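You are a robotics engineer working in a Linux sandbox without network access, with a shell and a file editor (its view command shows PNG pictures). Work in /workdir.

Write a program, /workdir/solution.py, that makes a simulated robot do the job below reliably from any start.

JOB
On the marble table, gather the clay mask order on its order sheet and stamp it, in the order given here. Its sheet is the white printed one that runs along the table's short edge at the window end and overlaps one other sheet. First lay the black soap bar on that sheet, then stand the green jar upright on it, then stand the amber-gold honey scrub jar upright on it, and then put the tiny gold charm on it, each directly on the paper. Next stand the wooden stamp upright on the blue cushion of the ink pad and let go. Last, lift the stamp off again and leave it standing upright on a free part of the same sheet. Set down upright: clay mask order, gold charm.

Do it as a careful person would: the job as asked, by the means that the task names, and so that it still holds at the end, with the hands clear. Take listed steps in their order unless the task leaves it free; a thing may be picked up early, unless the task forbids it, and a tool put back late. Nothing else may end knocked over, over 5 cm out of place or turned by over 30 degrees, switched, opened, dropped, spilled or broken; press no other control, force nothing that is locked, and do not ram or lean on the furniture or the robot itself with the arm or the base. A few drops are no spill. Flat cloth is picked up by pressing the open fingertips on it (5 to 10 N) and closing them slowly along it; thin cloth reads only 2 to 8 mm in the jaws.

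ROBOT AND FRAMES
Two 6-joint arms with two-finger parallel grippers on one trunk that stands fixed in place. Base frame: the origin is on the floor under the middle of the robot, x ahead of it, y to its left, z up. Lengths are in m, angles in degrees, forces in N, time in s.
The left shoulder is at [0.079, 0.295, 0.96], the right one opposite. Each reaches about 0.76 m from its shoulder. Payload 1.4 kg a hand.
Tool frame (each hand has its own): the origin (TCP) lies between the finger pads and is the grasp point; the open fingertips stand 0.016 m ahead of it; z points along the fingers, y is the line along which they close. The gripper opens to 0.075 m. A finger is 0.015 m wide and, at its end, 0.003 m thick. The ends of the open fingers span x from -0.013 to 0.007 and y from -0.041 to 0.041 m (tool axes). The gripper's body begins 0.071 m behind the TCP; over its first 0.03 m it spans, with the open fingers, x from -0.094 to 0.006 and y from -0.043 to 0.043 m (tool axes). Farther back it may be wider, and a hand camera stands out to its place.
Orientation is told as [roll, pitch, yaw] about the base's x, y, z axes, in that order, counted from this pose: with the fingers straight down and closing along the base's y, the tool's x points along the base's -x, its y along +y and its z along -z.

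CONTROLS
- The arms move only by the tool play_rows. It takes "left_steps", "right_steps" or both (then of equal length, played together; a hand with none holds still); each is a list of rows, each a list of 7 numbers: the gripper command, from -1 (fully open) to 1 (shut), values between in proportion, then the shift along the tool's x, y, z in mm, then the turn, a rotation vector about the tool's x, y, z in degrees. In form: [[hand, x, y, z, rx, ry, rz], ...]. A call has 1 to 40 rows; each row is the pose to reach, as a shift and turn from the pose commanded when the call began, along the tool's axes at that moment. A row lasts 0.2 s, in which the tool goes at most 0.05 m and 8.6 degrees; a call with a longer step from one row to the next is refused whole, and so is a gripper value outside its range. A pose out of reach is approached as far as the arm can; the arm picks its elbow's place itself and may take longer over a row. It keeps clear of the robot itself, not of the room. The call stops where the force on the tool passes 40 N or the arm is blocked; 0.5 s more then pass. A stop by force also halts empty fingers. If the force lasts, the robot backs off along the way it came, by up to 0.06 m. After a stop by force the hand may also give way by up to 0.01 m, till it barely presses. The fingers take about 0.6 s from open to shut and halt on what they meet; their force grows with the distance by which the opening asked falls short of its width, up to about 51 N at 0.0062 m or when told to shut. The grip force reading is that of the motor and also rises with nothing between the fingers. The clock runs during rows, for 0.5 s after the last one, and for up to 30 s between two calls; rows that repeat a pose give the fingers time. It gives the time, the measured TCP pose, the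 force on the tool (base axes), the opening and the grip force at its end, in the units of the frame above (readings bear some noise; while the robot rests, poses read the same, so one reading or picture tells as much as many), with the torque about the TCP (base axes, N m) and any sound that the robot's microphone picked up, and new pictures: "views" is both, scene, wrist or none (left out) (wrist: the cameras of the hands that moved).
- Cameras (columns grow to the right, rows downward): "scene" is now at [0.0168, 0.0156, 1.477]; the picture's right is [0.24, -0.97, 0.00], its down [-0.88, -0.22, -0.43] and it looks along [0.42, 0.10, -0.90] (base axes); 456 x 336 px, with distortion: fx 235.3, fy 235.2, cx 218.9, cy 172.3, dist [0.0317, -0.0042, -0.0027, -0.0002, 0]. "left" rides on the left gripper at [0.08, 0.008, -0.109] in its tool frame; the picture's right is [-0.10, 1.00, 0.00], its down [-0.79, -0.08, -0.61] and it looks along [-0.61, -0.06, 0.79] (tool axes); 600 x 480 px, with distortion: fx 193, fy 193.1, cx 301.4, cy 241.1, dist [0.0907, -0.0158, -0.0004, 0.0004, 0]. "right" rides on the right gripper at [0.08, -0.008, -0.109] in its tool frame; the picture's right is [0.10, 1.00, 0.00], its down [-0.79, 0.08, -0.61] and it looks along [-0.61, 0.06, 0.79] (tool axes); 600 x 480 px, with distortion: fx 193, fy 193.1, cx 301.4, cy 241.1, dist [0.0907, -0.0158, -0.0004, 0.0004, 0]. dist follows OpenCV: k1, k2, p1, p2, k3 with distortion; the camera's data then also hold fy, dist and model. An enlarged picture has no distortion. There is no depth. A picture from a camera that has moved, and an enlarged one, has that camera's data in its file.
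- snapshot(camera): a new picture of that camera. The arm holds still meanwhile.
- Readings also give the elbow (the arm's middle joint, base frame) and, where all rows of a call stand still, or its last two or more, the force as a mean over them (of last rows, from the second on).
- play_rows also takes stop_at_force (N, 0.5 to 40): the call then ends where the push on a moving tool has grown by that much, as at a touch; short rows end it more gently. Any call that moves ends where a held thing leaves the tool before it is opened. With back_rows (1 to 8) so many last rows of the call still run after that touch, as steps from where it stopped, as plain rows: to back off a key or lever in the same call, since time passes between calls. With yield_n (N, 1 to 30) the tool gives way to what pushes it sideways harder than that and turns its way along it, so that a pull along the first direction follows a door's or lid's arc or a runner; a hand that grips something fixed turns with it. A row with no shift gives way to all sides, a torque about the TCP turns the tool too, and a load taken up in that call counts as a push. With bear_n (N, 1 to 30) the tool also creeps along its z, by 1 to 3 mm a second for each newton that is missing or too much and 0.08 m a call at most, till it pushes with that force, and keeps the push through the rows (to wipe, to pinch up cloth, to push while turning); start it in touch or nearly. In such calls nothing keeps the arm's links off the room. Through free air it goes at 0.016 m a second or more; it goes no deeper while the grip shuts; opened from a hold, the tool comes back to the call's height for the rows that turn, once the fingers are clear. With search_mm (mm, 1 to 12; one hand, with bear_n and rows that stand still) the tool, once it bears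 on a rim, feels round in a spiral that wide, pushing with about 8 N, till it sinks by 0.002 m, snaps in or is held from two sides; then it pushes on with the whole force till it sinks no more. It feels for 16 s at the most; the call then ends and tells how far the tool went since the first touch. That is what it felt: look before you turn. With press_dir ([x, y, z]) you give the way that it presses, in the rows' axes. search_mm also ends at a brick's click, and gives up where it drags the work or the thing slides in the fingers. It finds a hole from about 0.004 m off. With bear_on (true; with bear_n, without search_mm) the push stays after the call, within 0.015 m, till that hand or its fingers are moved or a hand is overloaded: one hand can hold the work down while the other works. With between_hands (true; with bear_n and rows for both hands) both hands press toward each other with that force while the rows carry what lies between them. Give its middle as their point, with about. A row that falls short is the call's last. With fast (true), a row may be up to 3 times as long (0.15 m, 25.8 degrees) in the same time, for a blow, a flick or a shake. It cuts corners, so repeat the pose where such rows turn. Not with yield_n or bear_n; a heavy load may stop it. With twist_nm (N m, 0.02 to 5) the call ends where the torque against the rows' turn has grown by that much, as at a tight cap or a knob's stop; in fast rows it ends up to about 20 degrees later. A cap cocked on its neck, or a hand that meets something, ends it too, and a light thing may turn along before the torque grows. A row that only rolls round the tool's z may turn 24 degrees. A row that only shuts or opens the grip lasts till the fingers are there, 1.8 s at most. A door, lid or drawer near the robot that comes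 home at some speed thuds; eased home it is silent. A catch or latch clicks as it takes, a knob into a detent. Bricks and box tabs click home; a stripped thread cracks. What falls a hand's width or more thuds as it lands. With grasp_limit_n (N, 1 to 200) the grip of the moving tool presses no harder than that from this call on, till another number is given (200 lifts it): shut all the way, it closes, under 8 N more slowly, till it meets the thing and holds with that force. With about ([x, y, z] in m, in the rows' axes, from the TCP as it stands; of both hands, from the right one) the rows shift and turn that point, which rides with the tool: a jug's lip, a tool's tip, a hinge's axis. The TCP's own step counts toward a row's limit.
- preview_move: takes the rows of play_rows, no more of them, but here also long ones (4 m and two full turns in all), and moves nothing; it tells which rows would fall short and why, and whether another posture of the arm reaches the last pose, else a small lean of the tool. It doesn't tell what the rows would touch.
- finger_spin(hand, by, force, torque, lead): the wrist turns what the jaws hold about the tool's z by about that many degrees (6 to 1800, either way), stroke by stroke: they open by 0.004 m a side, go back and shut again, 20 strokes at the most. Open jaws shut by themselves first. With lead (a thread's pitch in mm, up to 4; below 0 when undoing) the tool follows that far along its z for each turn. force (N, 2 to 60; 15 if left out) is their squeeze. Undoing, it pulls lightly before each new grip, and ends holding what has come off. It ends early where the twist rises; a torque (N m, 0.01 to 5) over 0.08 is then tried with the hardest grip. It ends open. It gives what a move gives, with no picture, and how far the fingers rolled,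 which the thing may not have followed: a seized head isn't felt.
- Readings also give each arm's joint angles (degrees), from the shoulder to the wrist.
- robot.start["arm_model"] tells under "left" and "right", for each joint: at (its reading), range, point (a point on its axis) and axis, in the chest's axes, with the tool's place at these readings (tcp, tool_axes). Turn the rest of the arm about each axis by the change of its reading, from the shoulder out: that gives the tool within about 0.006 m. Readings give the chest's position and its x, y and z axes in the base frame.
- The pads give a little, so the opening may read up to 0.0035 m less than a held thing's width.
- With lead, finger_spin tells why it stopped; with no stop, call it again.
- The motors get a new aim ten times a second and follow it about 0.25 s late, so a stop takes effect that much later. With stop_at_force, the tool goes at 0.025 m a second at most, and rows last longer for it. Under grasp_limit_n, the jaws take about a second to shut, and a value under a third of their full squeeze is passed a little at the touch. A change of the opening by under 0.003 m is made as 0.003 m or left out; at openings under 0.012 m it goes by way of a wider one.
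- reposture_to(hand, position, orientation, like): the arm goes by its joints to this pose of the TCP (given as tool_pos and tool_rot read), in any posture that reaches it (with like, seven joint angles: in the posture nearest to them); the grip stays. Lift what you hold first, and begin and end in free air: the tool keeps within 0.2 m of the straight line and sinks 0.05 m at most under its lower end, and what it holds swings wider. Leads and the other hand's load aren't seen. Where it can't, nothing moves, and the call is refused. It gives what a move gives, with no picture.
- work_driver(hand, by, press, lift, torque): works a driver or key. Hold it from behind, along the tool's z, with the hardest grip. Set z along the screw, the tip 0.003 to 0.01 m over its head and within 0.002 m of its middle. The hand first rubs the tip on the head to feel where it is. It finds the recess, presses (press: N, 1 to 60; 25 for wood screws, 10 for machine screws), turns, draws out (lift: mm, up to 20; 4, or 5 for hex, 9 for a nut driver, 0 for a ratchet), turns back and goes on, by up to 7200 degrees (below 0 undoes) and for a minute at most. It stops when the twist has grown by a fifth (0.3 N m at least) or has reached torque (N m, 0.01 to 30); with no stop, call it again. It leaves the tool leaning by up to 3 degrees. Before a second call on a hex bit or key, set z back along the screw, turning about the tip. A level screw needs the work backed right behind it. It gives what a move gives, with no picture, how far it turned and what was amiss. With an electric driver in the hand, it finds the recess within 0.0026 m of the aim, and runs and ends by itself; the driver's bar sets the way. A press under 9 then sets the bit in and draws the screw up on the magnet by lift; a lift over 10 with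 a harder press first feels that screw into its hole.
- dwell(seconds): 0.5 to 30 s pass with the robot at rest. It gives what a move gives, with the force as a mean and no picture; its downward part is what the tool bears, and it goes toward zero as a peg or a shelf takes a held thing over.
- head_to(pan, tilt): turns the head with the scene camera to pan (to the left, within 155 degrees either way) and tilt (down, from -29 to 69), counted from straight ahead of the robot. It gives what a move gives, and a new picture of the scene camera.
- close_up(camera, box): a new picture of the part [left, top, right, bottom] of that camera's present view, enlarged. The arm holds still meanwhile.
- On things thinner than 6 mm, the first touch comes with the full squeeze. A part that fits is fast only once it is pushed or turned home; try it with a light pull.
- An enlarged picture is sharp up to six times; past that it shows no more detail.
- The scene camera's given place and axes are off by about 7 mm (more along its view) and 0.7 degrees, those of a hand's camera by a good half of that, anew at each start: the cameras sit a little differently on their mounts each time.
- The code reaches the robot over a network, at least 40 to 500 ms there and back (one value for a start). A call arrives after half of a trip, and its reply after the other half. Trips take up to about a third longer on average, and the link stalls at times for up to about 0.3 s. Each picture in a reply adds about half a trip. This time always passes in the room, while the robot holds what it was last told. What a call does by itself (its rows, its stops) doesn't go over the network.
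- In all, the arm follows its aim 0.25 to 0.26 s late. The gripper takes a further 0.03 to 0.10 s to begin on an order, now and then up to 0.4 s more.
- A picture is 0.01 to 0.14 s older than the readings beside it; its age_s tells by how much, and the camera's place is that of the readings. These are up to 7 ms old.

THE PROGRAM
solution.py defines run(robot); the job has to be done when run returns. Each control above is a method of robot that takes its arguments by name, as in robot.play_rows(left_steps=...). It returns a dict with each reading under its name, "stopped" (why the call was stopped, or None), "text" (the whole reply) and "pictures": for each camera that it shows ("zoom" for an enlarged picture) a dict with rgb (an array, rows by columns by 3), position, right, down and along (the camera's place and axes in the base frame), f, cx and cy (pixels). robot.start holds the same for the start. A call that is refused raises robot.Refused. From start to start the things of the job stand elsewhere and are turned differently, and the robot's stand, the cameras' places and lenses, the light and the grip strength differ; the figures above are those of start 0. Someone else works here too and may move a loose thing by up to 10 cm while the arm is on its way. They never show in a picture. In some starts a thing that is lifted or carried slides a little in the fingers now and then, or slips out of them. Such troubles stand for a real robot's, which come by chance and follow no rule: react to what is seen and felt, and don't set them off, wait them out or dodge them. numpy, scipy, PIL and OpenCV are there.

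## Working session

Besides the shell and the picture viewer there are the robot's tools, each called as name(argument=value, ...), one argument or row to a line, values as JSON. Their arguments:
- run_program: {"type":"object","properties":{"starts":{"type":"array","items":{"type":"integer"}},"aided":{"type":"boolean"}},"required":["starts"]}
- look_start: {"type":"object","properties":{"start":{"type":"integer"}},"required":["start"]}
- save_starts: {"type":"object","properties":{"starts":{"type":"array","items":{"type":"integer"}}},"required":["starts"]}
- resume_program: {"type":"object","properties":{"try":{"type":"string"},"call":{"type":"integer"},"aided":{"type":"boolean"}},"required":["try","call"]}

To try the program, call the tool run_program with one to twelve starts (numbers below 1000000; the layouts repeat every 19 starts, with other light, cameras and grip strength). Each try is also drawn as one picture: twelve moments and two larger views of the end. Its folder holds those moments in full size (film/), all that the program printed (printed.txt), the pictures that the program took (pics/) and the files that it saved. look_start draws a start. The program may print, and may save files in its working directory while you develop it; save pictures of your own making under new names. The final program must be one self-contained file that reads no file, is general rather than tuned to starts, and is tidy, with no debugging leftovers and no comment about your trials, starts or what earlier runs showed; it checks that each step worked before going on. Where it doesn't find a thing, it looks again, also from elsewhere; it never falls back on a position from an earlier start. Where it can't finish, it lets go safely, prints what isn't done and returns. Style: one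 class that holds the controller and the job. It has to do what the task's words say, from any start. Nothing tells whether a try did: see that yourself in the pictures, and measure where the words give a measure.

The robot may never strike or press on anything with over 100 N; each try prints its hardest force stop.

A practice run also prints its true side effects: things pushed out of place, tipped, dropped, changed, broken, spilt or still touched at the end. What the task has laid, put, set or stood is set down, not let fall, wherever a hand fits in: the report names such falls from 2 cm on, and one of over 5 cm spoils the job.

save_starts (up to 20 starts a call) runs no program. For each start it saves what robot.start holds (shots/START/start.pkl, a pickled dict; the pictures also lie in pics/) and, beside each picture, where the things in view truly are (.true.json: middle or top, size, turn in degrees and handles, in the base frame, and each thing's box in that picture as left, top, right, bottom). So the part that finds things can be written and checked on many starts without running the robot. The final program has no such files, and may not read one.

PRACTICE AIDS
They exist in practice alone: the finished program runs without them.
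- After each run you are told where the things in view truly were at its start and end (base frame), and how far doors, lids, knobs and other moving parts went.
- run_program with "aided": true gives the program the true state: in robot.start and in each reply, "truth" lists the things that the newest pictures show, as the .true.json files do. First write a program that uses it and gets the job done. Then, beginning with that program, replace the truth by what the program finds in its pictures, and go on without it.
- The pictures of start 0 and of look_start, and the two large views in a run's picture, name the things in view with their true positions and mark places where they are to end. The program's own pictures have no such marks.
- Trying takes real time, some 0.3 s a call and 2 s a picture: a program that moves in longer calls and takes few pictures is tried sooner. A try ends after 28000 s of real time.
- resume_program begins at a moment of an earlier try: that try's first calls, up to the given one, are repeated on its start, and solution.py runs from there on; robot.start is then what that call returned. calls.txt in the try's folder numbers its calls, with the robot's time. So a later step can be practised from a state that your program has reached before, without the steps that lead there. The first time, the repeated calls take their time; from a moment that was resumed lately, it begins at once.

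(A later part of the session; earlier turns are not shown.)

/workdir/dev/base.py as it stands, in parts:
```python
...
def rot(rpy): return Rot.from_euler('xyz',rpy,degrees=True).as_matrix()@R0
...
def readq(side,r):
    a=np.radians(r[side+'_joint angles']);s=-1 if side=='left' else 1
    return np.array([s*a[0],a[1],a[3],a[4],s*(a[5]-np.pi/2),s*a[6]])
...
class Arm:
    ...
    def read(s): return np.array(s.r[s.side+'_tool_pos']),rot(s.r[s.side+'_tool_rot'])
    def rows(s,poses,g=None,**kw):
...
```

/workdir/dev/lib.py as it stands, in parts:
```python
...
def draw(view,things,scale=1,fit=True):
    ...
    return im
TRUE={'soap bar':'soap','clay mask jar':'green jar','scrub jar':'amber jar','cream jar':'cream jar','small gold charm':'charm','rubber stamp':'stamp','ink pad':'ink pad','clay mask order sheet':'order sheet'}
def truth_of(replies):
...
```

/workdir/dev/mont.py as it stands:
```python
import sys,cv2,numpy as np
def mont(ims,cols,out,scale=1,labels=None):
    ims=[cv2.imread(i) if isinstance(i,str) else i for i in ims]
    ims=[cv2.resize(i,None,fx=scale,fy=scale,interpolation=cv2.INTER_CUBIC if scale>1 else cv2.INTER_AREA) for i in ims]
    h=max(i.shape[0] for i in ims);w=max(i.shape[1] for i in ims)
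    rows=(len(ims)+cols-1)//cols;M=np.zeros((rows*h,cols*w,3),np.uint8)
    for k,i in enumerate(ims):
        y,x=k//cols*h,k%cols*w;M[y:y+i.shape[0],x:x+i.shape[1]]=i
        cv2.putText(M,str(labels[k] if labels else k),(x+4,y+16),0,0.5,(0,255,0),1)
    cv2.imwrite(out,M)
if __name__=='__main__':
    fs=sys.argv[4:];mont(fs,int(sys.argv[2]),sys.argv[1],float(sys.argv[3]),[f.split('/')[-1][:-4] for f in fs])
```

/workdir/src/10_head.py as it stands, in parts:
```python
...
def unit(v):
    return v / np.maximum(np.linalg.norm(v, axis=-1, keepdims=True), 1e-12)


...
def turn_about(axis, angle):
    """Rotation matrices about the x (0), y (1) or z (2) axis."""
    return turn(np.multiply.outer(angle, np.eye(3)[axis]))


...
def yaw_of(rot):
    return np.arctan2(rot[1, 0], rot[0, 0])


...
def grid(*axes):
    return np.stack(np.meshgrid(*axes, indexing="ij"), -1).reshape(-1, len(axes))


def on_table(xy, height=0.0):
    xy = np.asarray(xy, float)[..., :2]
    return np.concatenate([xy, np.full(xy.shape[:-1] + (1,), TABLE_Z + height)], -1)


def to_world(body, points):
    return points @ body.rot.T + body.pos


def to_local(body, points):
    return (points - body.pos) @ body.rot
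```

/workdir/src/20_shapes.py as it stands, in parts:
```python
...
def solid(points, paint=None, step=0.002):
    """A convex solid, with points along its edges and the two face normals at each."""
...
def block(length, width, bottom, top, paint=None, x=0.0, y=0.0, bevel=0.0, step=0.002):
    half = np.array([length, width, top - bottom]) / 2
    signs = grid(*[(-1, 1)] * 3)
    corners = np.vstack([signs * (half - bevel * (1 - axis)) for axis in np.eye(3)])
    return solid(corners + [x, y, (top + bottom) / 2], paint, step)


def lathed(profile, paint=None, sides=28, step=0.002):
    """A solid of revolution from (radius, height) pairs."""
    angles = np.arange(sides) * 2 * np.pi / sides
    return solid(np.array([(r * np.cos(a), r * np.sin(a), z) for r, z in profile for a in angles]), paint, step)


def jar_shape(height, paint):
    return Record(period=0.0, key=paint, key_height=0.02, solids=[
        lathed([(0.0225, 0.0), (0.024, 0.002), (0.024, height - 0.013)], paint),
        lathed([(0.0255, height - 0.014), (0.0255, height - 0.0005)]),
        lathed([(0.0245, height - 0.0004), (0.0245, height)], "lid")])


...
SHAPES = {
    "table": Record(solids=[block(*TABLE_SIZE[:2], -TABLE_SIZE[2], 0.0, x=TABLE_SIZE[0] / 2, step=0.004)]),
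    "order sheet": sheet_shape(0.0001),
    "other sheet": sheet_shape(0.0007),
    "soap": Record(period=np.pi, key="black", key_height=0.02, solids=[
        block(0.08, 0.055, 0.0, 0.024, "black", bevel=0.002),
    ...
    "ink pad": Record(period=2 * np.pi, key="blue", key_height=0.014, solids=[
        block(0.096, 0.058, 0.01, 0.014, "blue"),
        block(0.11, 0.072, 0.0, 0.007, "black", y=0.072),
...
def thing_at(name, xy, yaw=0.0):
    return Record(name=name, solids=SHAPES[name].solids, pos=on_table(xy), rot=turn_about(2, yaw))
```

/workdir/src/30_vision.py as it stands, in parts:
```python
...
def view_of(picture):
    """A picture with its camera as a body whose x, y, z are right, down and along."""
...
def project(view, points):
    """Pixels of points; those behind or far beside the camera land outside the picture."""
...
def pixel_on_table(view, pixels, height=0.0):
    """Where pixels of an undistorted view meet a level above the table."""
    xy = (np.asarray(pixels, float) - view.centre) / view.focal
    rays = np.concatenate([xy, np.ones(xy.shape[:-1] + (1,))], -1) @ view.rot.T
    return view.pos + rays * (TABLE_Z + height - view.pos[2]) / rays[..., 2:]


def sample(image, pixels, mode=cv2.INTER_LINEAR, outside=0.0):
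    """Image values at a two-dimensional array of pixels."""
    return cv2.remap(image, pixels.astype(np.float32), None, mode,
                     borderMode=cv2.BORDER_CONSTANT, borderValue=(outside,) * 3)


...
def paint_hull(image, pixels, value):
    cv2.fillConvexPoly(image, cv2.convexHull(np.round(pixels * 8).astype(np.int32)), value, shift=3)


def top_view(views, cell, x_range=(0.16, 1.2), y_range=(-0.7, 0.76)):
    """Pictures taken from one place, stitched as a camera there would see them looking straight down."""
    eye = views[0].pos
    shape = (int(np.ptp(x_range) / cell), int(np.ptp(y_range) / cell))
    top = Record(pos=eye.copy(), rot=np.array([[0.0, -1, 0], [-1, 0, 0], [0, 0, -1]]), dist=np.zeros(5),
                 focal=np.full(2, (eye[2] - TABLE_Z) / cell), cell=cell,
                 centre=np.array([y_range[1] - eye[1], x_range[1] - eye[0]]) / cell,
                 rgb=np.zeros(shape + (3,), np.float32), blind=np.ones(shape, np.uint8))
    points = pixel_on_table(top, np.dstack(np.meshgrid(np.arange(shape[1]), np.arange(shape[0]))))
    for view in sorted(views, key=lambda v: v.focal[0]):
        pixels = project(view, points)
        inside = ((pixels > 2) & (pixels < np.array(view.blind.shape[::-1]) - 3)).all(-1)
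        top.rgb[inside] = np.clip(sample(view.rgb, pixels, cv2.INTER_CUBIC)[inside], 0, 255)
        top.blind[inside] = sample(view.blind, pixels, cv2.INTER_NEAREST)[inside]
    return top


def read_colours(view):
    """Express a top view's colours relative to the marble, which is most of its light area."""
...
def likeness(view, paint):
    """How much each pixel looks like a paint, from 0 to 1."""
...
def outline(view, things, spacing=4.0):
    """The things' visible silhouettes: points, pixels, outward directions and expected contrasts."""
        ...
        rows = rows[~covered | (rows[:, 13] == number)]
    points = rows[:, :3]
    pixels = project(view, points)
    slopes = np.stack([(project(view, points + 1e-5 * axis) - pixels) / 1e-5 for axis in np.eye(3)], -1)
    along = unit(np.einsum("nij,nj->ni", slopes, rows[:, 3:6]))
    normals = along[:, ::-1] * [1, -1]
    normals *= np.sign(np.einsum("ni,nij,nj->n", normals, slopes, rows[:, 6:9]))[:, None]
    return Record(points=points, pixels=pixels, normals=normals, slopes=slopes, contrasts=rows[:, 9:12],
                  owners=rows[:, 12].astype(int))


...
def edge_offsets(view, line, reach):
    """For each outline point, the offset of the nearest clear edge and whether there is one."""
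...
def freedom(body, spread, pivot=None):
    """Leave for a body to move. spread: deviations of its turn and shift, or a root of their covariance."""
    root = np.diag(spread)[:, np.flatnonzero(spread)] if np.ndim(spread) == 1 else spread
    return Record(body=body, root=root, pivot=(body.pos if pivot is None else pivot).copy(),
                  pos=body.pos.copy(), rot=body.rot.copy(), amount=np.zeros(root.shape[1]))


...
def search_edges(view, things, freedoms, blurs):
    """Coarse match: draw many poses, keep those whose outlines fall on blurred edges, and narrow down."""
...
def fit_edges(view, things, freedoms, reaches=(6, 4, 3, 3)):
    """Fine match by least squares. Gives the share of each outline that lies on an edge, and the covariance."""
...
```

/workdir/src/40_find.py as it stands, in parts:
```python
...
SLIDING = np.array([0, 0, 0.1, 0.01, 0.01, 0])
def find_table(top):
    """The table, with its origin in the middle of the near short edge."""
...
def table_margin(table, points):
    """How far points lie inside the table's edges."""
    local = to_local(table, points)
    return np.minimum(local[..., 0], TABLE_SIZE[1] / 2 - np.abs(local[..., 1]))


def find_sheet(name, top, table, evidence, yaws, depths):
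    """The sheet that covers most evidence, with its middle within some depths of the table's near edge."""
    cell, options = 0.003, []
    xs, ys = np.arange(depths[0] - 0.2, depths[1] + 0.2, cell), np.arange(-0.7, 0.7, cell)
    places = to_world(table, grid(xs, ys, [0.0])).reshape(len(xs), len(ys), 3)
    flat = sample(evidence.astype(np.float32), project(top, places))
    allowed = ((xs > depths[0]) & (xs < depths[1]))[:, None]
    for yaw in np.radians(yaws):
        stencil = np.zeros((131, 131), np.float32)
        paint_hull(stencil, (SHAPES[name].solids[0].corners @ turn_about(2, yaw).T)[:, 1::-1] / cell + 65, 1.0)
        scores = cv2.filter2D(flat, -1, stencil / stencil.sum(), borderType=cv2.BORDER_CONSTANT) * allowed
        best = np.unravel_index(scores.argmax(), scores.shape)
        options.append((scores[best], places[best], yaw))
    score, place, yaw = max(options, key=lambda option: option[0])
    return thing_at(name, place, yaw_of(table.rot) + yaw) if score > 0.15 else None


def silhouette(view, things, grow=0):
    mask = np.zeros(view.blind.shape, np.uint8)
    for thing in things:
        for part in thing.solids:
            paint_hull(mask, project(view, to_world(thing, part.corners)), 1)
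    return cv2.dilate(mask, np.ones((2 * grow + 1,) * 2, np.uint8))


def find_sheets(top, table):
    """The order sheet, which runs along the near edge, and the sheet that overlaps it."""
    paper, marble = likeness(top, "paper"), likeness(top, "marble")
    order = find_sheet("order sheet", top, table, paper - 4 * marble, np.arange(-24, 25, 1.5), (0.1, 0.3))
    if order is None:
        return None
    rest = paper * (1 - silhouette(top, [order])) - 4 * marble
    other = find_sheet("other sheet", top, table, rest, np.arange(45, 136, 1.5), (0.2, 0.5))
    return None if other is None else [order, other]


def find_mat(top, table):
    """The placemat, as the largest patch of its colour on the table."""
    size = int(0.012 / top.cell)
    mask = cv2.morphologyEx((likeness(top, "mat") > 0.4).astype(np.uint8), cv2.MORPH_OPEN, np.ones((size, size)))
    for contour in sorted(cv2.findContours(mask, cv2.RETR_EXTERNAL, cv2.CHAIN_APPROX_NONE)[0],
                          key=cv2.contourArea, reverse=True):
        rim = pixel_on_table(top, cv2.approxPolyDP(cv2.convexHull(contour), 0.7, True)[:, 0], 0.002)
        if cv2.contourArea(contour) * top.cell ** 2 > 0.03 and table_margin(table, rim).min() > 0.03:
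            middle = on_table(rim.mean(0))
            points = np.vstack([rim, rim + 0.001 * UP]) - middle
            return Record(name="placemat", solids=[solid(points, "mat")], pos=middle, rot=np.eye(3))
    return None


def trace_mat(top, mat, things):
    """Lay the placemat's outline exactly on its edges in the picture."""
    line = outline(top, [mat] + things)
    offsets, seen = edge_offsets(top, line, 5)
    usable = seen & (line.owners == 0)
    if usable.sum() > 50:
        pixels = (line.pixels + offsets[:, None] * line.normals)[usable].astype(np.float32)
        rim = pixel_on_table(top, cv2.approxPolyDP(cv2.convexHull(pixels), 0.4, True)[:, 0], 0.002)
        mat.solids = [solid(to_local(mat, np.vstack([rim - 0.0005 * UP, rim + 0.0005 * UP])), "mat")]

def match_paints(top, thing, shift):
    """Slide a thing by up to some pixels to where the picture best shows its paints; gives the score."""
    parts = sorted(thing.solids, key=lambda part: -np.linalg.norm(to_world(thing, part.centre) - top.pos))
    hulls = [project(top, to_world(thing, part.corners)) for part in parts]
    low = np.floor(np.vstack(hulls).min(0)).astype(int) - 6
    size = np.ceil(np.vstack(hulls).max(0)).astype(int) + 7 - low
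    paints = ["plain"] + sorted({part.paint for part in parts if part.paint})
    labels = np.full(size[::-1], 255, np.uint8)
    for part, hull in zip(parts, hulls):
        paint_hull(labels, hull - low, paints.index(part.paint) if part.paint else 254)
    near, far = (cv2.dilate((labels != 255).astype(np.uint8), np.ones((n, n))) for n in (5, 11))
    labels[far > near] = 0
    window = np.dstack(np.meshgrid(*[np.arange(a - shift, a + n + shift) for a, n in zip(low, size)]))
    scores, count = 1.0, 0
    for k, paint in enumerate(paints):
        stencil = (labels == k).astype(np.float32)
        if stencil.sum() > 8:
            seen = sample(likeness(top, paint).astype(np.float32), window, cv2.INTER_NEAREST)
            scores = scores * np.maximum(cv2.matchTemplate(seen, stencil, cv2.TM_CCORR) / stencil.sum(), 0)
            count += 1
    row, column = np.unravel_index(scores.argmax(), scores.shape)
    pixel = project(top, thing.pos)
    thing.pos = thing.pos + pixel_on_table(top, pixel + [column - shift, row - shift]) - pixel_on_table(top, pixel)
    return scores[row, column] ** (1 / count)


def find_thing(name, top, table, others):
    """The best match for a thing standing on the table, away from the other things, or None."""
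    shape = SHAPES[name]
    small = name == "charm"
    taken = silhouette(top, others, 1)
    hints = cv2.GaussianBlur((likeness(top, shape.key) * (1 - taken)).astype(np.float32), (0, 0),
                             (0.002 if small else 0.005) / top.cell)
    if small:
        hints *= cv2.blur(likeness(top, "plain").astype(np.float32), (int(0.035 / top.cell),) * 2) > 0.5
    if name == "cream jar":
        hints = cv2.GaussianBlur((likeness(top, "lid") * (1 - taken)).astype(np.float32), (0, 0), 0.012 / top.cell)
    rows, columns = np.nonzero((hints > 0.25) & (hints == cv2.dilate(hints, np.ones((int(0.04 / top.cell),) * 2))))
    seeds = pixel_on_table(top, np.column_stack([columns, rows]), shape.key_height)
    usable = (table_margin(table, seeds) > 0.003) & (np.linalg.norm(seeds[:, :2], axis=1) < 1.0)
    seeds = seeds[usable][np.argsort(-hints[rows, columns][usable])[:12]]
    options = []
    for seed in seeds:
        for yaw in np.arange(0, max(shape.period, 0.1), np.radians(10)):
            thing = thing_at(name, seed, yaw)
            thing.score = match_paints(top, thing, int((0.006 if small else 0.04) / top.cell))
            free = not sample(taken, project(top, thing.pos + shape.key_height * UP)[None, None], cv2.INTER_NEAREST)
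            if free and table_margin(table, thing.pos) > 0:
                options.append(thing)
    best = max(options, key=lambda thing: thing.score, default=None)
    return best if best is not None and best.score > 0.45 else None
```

```bash
cd /workdir; python3 - <<'EOF'
exec(open('/workdir/dev/lib.py').read())
log=pickle.load(open(f'runs/006_start7/log.pkl','rb'))
views=[view_of(log['scene']['pictures']['scene'])]+[view_of(z['pictures']['zoom']) for z in log['zoom']]
top=top_view(views,0.00125);read_colours(top)
table=find_table(top);print(table.pos,np.degrees(yaw_of(table.rot)))
for p in ([0.6,0.1],[0.6,-0.2],[0.9,-0.1],[0.6,0.45]):
    u=project(top,on_table(p)).astype(int);print(p,top.colours[u[1],u[0]],top.rgb[u[1],u[0]],likeness(top,'paper')[u[1],u[0]],likeness(top,'marble')[u[1],u[0]])
EOF
```

```text
[0.4745 0.0566 0.76  ] 0.5
[0.6, 0.1] [0.1056 0.1912 0.0515] [211.7517 210.1092 226.635 ] 0.9977597 0.13105379
[0.6, -0.2] [-0.0925 -0.0267 -0.0094] [189.815  176.7524 161.8587] 0.01859535 0.9998957
[0.9, -0.1] [0.0861 0.1929 0.0594] [206.831  206.9285 221.7722] 0.99874985 0.11770754
[0.6, 0.45] [-0.0234 -0.0158 -0.0045] [202.8523 189.8881 175.0394] 0.026691517 0.99999595
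```

View /workdir/v/w19.png

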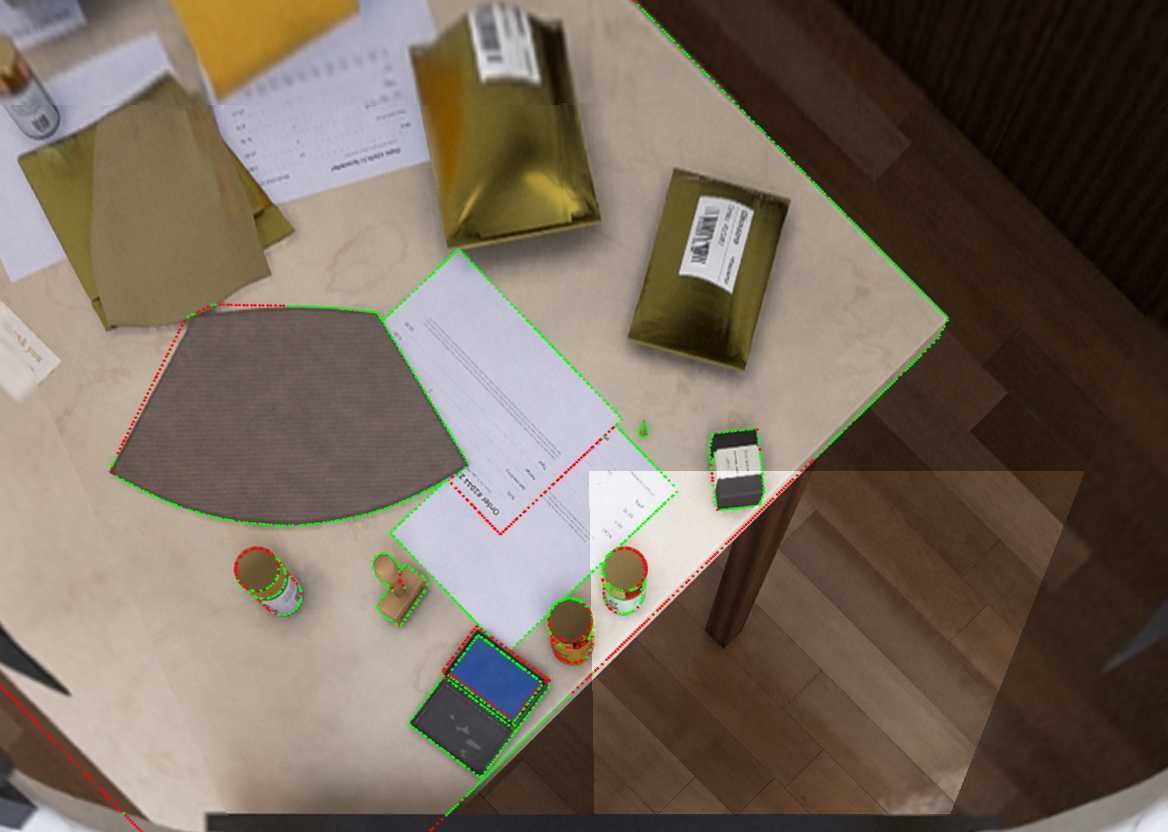

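```bash
cd /workdir; python3 - <<'EOF'
import re
def sub(f,a,b):
    s=open(f).read();assert a in s,(f,a);open(f,'w').write(s.replace(a,b))
sub('src/30_vision.py','''        top.rgb[inside] = np.clip(sample(view.rgb, pixels, cv2.INTER_CUBIC)[inside], 0, 255)
''','''        colours = np.clip(sample(view.rgb, pixels, cv2.INTER_CUBIC)[inside], 0, 255)
        if not top.blind[inside].all():
            colours = matched_exposure(colours, top.rgb[inside], top.blind[inside] == 0)
        top.rgb[inside] = colours
''')
sub('src/30_vision.py','''def top_view(views''','''def matched_exposure(colours, reference, usable):
    """Colours regraded so that their levels are those of the same pixels in a reference."""
    ours, theirs = (np.percentile(pixels[usable][::7], [25, 50, 75], axis=0) for pixels in (colours, reference))
    light = usable & (reference.mean(1) > 0.8 * theirs[2].mean())
    ours, theirs = (np.median(pixels[light][::7], axis=0) for pixels in (colours, reference))
    return colours * theirs / np.maximum(ours, 1.0)


def top_view(views''')
sub('src/30_vision.py','''    ours, theirs = (np.percentile(pixels[usable][::7], [25, 50, 75], axis=0) for pixels in (colours, reference))
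    light = usable & (reference.mean(1) > 0.8 * theirs[2].mean())
''','''    lightness = reference.mean(1)
    light = usable & (lightness >= 0.8 * np.percentile(lightness[usable], 90))
''')
sub('src/40_find.py','''    paper, marble = likeness(top, "paper"), likeness(top, "marble")
''','''    paper, marble = likeness(top, "paper"), likeness(top, "marble")
    paper, marble = 1.0 * (paper > np.maximum(marble, 0.5)), 1.0 * (marble > np.maximum(paper, 0.5))
''')
s=open('src/40_find.py').read()
a=s.index('def find_mat');b=s.index('def match_paints')
s=s[:a]+'''def find_mat(top, table):
    """The placemat, a landmark for the hand cameras: the largest patch of its colour on the table."""
    size = int(0.012 / top.cell)
    mask = cv2.morphologyEx((likeness(top, "mat") > 0.4).astype(np.uint8), cv2.MORPH_OPEN, np.ones((size, size)))
    contours = cv2.findContours(mask, cv2.RETR_EXTERNAL, cv2.CHAIN_APPROX_NONE)[0]
    for contour in sorted(contours, key=cv2.contourArea, reverse=True):
        rim = pixel_on_table(top, cv2.approxPolyDP(cv2.convexHull(contour), 1.0, True)[:, 0], 0.002)
        if cv2.contourArea(contour) * top.cell ** 2 > 0.03 and table_margin(table, rim).min() > 0.03:
            middle = on_table(rim.mean(0))
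            part = solid(np.vstack([rim - 0.0005 * UP, rim + 0.0005 * UP]) - middle, "mat")
            mat = Record(name="placemat", solids=[part], pos=middle, rot=np.eye(3))
            line = outline(top, [mat], 2.0)
            offsets, seen = edge_offsets(top, line, 4)
            pixels, normals = (line.pixels + offsets[:, None] * line.normals)[seen], line.normals[seen]
            part.at = to_local(mat, pixel_on_table(top, pixels, 0.002))
            outward = unit(pixel_on_table(top, pixels + normals) - pixel_on_table(top, pixels))
            part.along, part.faces = np.cross(outward, UP), (UP + 0.001 * outward, 0.001 * outward - UP)
            return mat
    return None


'''+s[b:]
open('src/40_find.py','w').write(s)
sub('src/30_vision.py','owners=rows[:, 12].astype(int))','owners=rows[:, 12].astype(int), parts=rows[:, 13])')
EOF
cat > dev/t1.py <<'EOF'
exec(open('/workdir/dev/lib.py').read())
def survey(log):
    views=[view_of(log['scene']['pictures']['scene'])]+[view_of(z['pictures']['zoom']) for z in log['zoom']]
    top=top_view(views,0.00125);read_colours(top)
    table=find_table(top);sheets=find_sheets(top,table)
    things=[]
    for n in ('ink pad','green jar','amber jar','soap','stamp','cream jar','charm'):
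        t=find_thing(n,top,table,things)
        if t: things.append(t)
        else: print('missing',n)
    allt=[table]+sheets+things
    fr=[freedom(top,np.array([.012,.012,0,0,0,.01]))]+[freedom(t,SLIDING) for t in allt]
    fit=fit_edges(top,allt,fr,(10,8,6,4,3,3));allt.append(find_mat(top,table))
    print('cam',fr[0].amount,{k:round(float(v),2) for k,v in fit.support.items()},[round(float(t.score),2) for t in things])
    line=outline(top,allt);off,seen=edge_offsets(top,line,4);off=off*1.25
    print([(allt[line.owners[line.parts==k][0]].name,round(float(np.median(off[seen&(line.parts==k)])),1)) for k in np.unique(line.parts[seen])])
    loc=to_local(table,line.points);m=seen&(line.owners==0)
    print('table',[np.median(off[m&c]).round(1) for c in(loc[:,0]<0.001,loc[:,1]>0.57,loc[:,1]<-0.57)])
    return top,allt
if __name__=='__main__':
  for s in (19,7,4):
    log=pickle.load(open(f'runs/006_start{s}/log.pkl','rb'))
    top,allt=survey(log)
    T=truth_of([log['scene']]+log['zoom']+[w[3] for w in log['wrist']])
    print([(t.name,((t.pos-T[t.name][0])[:2]*1000).round(1).tolist()) for t in allt if t.name in T])
    pickle.dump((top,allt),open(f'dev/world{s}.pkl','wb'))
    cv2.imwrite(f'v/w{s}.png',draw(top,allt))
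EOF
python3 dev/t1.py
```

```text
cam [ 0.3088 -0.6698 -0.5546] {'table': 0.63, 'order sheet': 0.13, 'other sheet': 0.43, 'ink pad': 0.71, 'green jar': 0.67, 'amber jar': 0.68, 'soap': 0.94, 'stamp': 0.9, 'cream jar': 0.63, 'charm': 1.0} [0.89, 0.93, 0.94, 0.86, 0.92, 0.93, 0.84]
[('table', 0.1), ('order sheet', -0.1), ('other sheet', 0.0), ('ink pad', 1.9), ('ink pad', -0.4), ('ink pad', -1.5), ('ink pad', 0.4), ('ink pad', -0.1), ('ink pad', -2.5), ('green jar', 0.6), ('green jar', 1.2), ('green jar', 2.2), ('amber jar', 1.0), ('amber jar', 0.8), ('amber jar', 0.8), ('soap', -0.6), ('soap', -1.1), ('stamp', -0.5), ('stamp', 0.0), ('stamp', -0.4), ('cream jar', -0.2), ('cream jar', 0.5), ('cream jar', 2.3), ('charm', -0.2), ('charm', -0.3), ('placemat', -0.0)]
table [np.float64(0.1), np.float64(1.5), np.float64(-0.1)]
[('order sheet', [30.7, 42.2]), ('ink pad', [5.6, 3.9]), ('green jar', [0.4, 4.6]), ('amber jar', [1.4, 6.2]), ('soap', [0.1, 5.5]), ('stamp', [3.9, 3.3]), ('cream jar', [3.8, 2.0]), ('charm', [1.9, 4.0])]
cam [-0.3365  0.7365 -0.3757] {'table': 0.95, 'order sheet': 0.63, 'other sheet': 0.42, 'ink pad': 0.76, 'green jar': 0.65, 'amber jar': 0.58, 'soap': 0.91, 'stamp': 0.99, 'cream jar': 0.66, 'charm': 1.0} [0.83, 0.79, 0.78, 0.79, 0.82, 0.8, 0.91]
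[('table', 0.0), ('order sheet', 0.2), ('other sheet', 0.0), ('ink pad', 1.8), ('ink pad', 0.1), ('ink pad', -0.0), ('ink pad', -3.1), ('ink pad', 0.2), ('ink pad', -1.4), ('green jar', 0.3), ('green jar', 0.8), ('green jar', 1.6), ('amber jar', 2.7), ('amber jar', 0.2), ('amber jar', 1.8), ('soap', 0.0), ('soap', -0.6), ('stamp', -0.4), ('stamp', -0.2), ('stamp', 0.1), ('cream jar', 0.4), ('cream jar', 1.8), ('cream jar', 1.2), ('charm', 0.1), ('charm', 0.8), ('placemat', 0.0)]
table [np.float64(-0.0), np.float64(0.2), np.float64(0.0)]
[('order sheet', [-4.0, 9.0]), ('ink pad', [-5.2, 9.5]), ('green jar', [-3.6, 6.2]), ('amber jar', [-4.0, 7.0]), ('soap', [-2.8, 2.8]), ('stamp', [-4.6, 9.6]), ('cream jar', [-2.6, 13.7]), ('charm', [-2.6, 3.6])]
cam [-0.4836  0.5714  0.3374] {'table': 0.97, 'order sheet': 0.85, 'other sheet': 0.42, 'ink pad': 0.7, 'green jar': 0.58, 'amber jar': 0.62, 'soap': 1.0, 'stamp': 0.89, 'cream jar': 0.64, 'charm': 1.0} [0.91, 0.82, 0.86, 0.84, 0.95, 0.93, 0.9]
[('table', -0.0), ('order sheet', 0.2), ('other sheet', 0.0), ('ink pad', 1.2), ('ink pad', 0.0), ('ink pad', 0.1), ('ink pad', 2.0), ('ink pad', -1.5), ('ink pad', 0.2), ('green jar', 0.6), ('green jar', 1.7), ('green jar', 2.0), ('amber jar', 0.4), ('amber jar', -0.2), ('amber jar', 1.6), ('soap', 0.3), ('soap', -0.1), ('stamp', -0.2), ('stamp', 0.3), ('stamp', -0.2), ('cream jar', 0.0), ('cream jar', 0.9), ('cream jar', 2.5), ('charm', -0.2), ('charm', -0.1), ('placemat', 0.0)]
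table [np.float64(0.0), np.float64(-0.0), np.float64(-0.1)]
[('order sheet', [-2.2, -2.8]), ('ink pad', [-3.3, -3.2]), ('green jar', [-2.1, -3.5]), ('amber jar', [0.2, -4.5]), ('soap', [2.2, -5.3]), ('stamp', [-3.2, -2.6]), ('cream jar', [-5.1, -2.3]), ('charm', [1.9, -4.7])]
```

```bash
cd /workdir; cat > dev/sub.py <<'EOF'
def sub(f,a,b,n=1):
    f='/workdir/src/'+f;s=open(f).read();assert s.count(a)==n,(f,s.count(a),a);open(f,'w').write(s.replace(a,b))
def between(f,a,b,new):
    f='/workdir/src/'+f;s=open(f).read();i=s.index(a);j=s.index(b,i) if b else len(s);open(f,'w').write(s[:i]+new+s[j:])
EOF
python3 - <<'EOF'
exec(open('dev/sub.py').read())
sub('20_shapes.py','''        lathed([(0.0225, 0.0), (0.024, 0.002), (0.024, height - 0.013)], paint),
        lathed([(0.0255, height - 0.014), (0.0255, height - 0.0005)]),
        lathed([(0.0245, height - 0.0004), (0.0245, height)], "lid")])''','''        lathed([(0.023, 0.0), (0.0243, 0.002), (0.0243, height - 0.013)], paint),
        lathed([(0.0265, height - 0.014), (0.0265, height - 0.0008)]),
        lathed([(0.026, height - 0.0007), (0.026, height - 0.0003)], "lid")])''')
sub('20_shapes.py','block(0.096, 0.058, 0.01, 0.014, "blue")','block(0.1, 0.062, 0.01, 0.014, "blue")')
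between('40_find.py','def find_sheet(','def silhouette','''def find_sheet(name, top, table, paper, marble, yaws, depths):
    """The sheet that best covers paper and is fringed by marble, some way in from the table's near edge."""
    cell, options = 0.003, []
    xs, ys = np.arange(depths[0] - 0.2, depths[1] + 0.2, cell), np.arange(-0.7, 0.7, cell)
    places = to_world(table, grid(xs, ys, [0.0])).reshape(len(xs), len(ys), 3)
    paper, marble = (sample(mask.astype(np.float32), project(top, places)) for mask in (paper, marble))
    allowed = ((xs > depths[0]) & (xs < depths[1]))[:, None]
    for yaw in np.radians(yaws):
        inside = np.zeros((135, 135), np.float32)
        paint_hull(inside, (SHAPES[name].solids[0].corners @ turn_about(2, yaw).T)[:, 1::-1] / cell + 67, 1.0)
        fringe = cv2.dilate(inside, np.ones((5, 5))) - inside
        scores = allowed * (cv2.filter2D(paper - 4 * marble, -1, inside / inside.sum())
                            + cv2.filter2D(marble, -1, fringe / fringe.sum()))
        best = np.unravel_index(scores.argmax(), scores.shape)
        options.append((scores[best], places[best], yaw))
    score, place, yaw = max(options, key=lambda option: option[0])
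    return thing_at(name, place, yaw_of(table.rot) + yaw) if score > 0.5 else None


''')
between('40_find.py','    paper, marble = 1.0 *','    return None if other','''    paper, marble = paper > np.maximum(marble, 0.5), marble > np.maximum(paper, 0.5)
    order = find_sheet("order sheet", top, table, paper, marble, np.arange(-24, 25, 1.0), (0.1, 0.3))
    if order is None:
        return None
    rest = paper & (silhouette(top, [order]) == 0)
    other = find_sheet("other sheet", top, table, rest, marble, np.arange(60, 121, 1.0), (0.2, 0.5))
''')
EOF
python3 dev/t1.py | cut -c1-520
cat > dev/t2.py <<'EOF'
exec(open('/workdir/dev/lib.py').read())
import base
def hand_mask(view,p,R):
    for pts in ([(x,y*s,z) for x,y,z in[(-.009,.035,.018),(.008,.035,.018),(0,.043,.018),(.013,.035,-.06),(-.1,.035,-.04),(.013,.072,-.055),(-.1,.072,-.05)]] for s in(-1,1)):
        paint_hull(view.blind,project(view,np.array(pts)@R.T+p),1)
    paint_hull(view.blind,project(view,grid((-.1,.014),(-.07,.07),(-.05,-.088))@R.T+p),1)
    view.blind[380:,190:410]=1
    view.blind=cv2.dilate(view.blind,np.ones((9,9)))
for s in (19,7,4):
    log=pickle.load(open(f'runs/006_start{s}/log.pkl','rb'));top,allt=pickle.load(open(f'dev/world{s}.pkl','rb'))
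    ims=[];out=[];t0=time.time()
    for sd,_,_,r in log['wrist']:
        v=view_of(r['pictures'][sd]);p=np.array(r[sd+'_tool_pos']);R=base.rot(r[sd+'_tool_rot']);hand_mask(v,p,R)
        fr=[freedom(v,np.array([.05,.05,.05,.01,.01,.01]),p)]
        search_edges(v,allt,fr,(14,10,7,5,3.5,2.5));fit=fit_edges(v,allt,fr)
        tw=fr[0].root@fr[0].amount;out.append((sd,base.readq(sd,r),tw,fit.share,fr[0].root@fit.covariance@fr[0].root.T,p,R));ims.append(draw(v,allt))
    print(s,time.time()-t0,[round(float(o[3]),2) for o in out])
    pickle.dump(out,open(f'dev/err{s}.pkl','wb'))
    if s==7: mont([ims[i] for i in np.argsort([o[3] for o in out])[[0,1,2,5,20,40]]],3,'v/a.png')
EOF
python3 dev/t2.py
```

```text
cam [ 0.2609 -0.5999  0.5226] {'table': 0.71, 'order sheet': 0.1, 'other sheet': 0.42, 'ink pad': 0.98, 'green jar': 0.86, 'amber jar': 0.78, 'soap': 0.94, 'stamp': 0.89, 'cream jar': 0.91, 'charm': 1.0} [0.88, 0.93, 0.93, 0.86, 0.92, 0.93, 0.84]
[('table', -0.0), ('order sheet', -0.2), ('other sheet', 0.0), ('ink pad', -0.1), ('ink pad', 0.3), ('ink pad', -0.4), ('ink pad', 1.3), ('ink pad', 0.3), ('ink pad', -0.9), ('green jar', 1.7), ('green jar', 0.2), ('green jar', 0.6), ('amber jar', 3.1), ('amber jar', 0.1), ('amber jar', 0.4), ('soap', -0.1), ('soap', -0.8), ('stamp', -0.2), ('stamp', 0.2), ('stamp', 0.0), ('cream jar', 0.3), ('cream jar', 0.6), ('cream jar', 0.9), ('charm', -0.2), ('charm', -0.1), ('placemat', 0.0)]
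table [np.float64(0.1), np.float64(-0.6), np.float64(-0.1)]
[('order sheet', [48.6, 24.4]), ('ink pad', [8.0, 5.7]), ('green jar', [7.5, 3.5]), ('amber jar', [8.1, 5.0]), ('soap', [7.9, 2.9]), ('stamp', [9.2, 6.4]), ('cream jar', [11.0, 8.6]), ('charm', [10.0, 3.0])]
cam [-0.3184  0.7282 -0.3813] {'table': 0.95, 'order sheet': 0.64, 'other sheet': 0.43, 'ink pad': 0.86, 'green jar': 0.82, 'amber jar': 0.84, 'soap': 0.91, 'stamp': 0.99, 'cream jar': 0.87, 'charm': 1.0} [0.83, 0.81, 0.78, 0.79, 0.82, 0.8, 0.91]
[('table', 0.0), ('order sheet', 0.2), ('other sheet', 0.0), ('ink pad', -1.3), ('ink pad', 0.2), ('ink pad', -0.0), ('ink pad', -2.9), ('ink pad', 0.2), ('ink pad', -1.2), ('green jar', 0.4), ('green jar', 0.0), ('green jar', 0.4), ('amber jar', 1.8), ('amber jar', 0.2), ('amber jar', 0.7), ('soap', 0.0), ('soap', -0.6), ('stamp', -0.4), ('stamp', -0.2), ('stamp', 0.1), ('cream jar', 1.4), ('cream jar', 0.3), ('cream jar', 0.1), ('charm', 0.1), ('charm', 0.8), ('placemat', 0.0)]
table [np.float64(-0.0), np.float64(0.2), np.float64(0.1)]
[('order sheet', [-3.9, 9.2]), ('ink pad', [-5.4, 9.6]), ('green jar', [-3.9, 5.1]), ('amber jar', [-4.7, 6.0]), ('soap', [-2.8, 3.0]), ('stamp', [-4.5, 9.7]), ('cream jar', [-0.8, 12.7]), ('charm', [-2.5, 3.7])]
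cam [-0.4087  0.6454  0.4296] {'table': 0.97, 'order sheet': 0.84, 'other sheet': 0.42, 'ink pad': 0.97, 'green jar': 0.85, 'amber jar': 0.81, 'soap': 1.0, 'stamp': 0.89, 'cream jar': 0.97, 'charm': 1.0} [0.9, 0.84, 0.85, 0.84, 0.95, 0.93, 0.9]
[('table', -0.0), ('order sheet', 0.1), ('other sheet', 0.0), ('ink pad', -0.2), ('ink pad', 0.2), ('ink pad', 0.6), ('ink pad', 1.4), ('ink pad', -1.1), ('ink pad', -0.1), ('green jar', 0.4), ('green jar', 0.1), ('green jar', 0.4), ('amber jar', 2.7), ('amber jar', 0.4), ('amber jar', 0.4), ('soap', 0.3), ('soap', -0.1), ('stamp', -0.2), ('stamp', 0.3), ('stamp', -0.2), ('cream jar', 0.1), ('cream jar', 0.4), ('cream jar', 0.7), ('charm', -0.2), ('charm', -0.2), ('placemat', 0.0)]
table [np.float64(-0.0), np.float64(-0.0), np.float64(-0.1)]
[('order sheet', [-2.7, -2.2]), ('ink pad', [-4.3, -2.1]), ('green jar', [-0.1, -3.6]), ('amber jar', [-1.0, -2.7]), ('soap', [1.7, -4.7]), ('stamp', [-3.4, -1.8]), ('cream jar', [-3.4, -0.7]), ('charm', [1.4, -4.1])]
19 16.87675428390503 [0.68, 0.73, 0.65, 0.65, 0.62, 0.66, 0.68, 0.69, 0.67, 0.71, 0.74, 0.73, 0.74, 0.66, 0.65, 0.72, 0.69, 0.76, 0.61, 0.66, 0.77, 0.66, 0.64, 0.68, 0.69, 0.65, 0.65, 0.73, 0.67, 0.66, 0.61, 0.68, 0.56, 0.43, 0.34, 0.51, 0.35, 0.43, 0.68, 0.71, 0.56, 0.7, 0.74, 0.68, 0.6, 0.71, 0.58, 0.72]
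7 15.039172887802124 [0.84, 0.89, 0.77, 0.81, 0.82, 0.8, 0.83, 0.83, 0.88, 0.81, 0.84, 0.72, 0.89, 0.79, 0.81, 0.81, 0.85, 0.81, 0.85, 0.77, 0.84, 0.72, 0.84, 0.81, 0.69, 0.85, 0.84, 0.79, 0.81, 0.83, 0.8, 0.68, 0.81, 0.76, 0.83, 0.65, 0.77, 0.66, 0.79, 0.87, 0.72, 0.17, 0.85, 0.85, 0.78, 0.55, 0.78, 0.8]
4 15.85347843170166 [0.87, 0.73, 0.83, 0.84, 0.82, 0.79, 0.82, 0.83, 0.83, 0.86, 0.82, 0.79, 0.87, 0.8, 0.8, 0.75, 0.8, 0.8, 0.84, 0.76, 0.86, 0.78, 0.84, 0.84, 0.83, 0.75, 0.87, 0.82, 0.81, 0.86, 0.79, 0.82, 0.83, 0.77, 0.86, 0.76, 0.73, 0.77, 0.85, 0.86, 0.8, 0.77, 0.84, 0.82, 0.84, 0.71, 0.79, 0.82]
```

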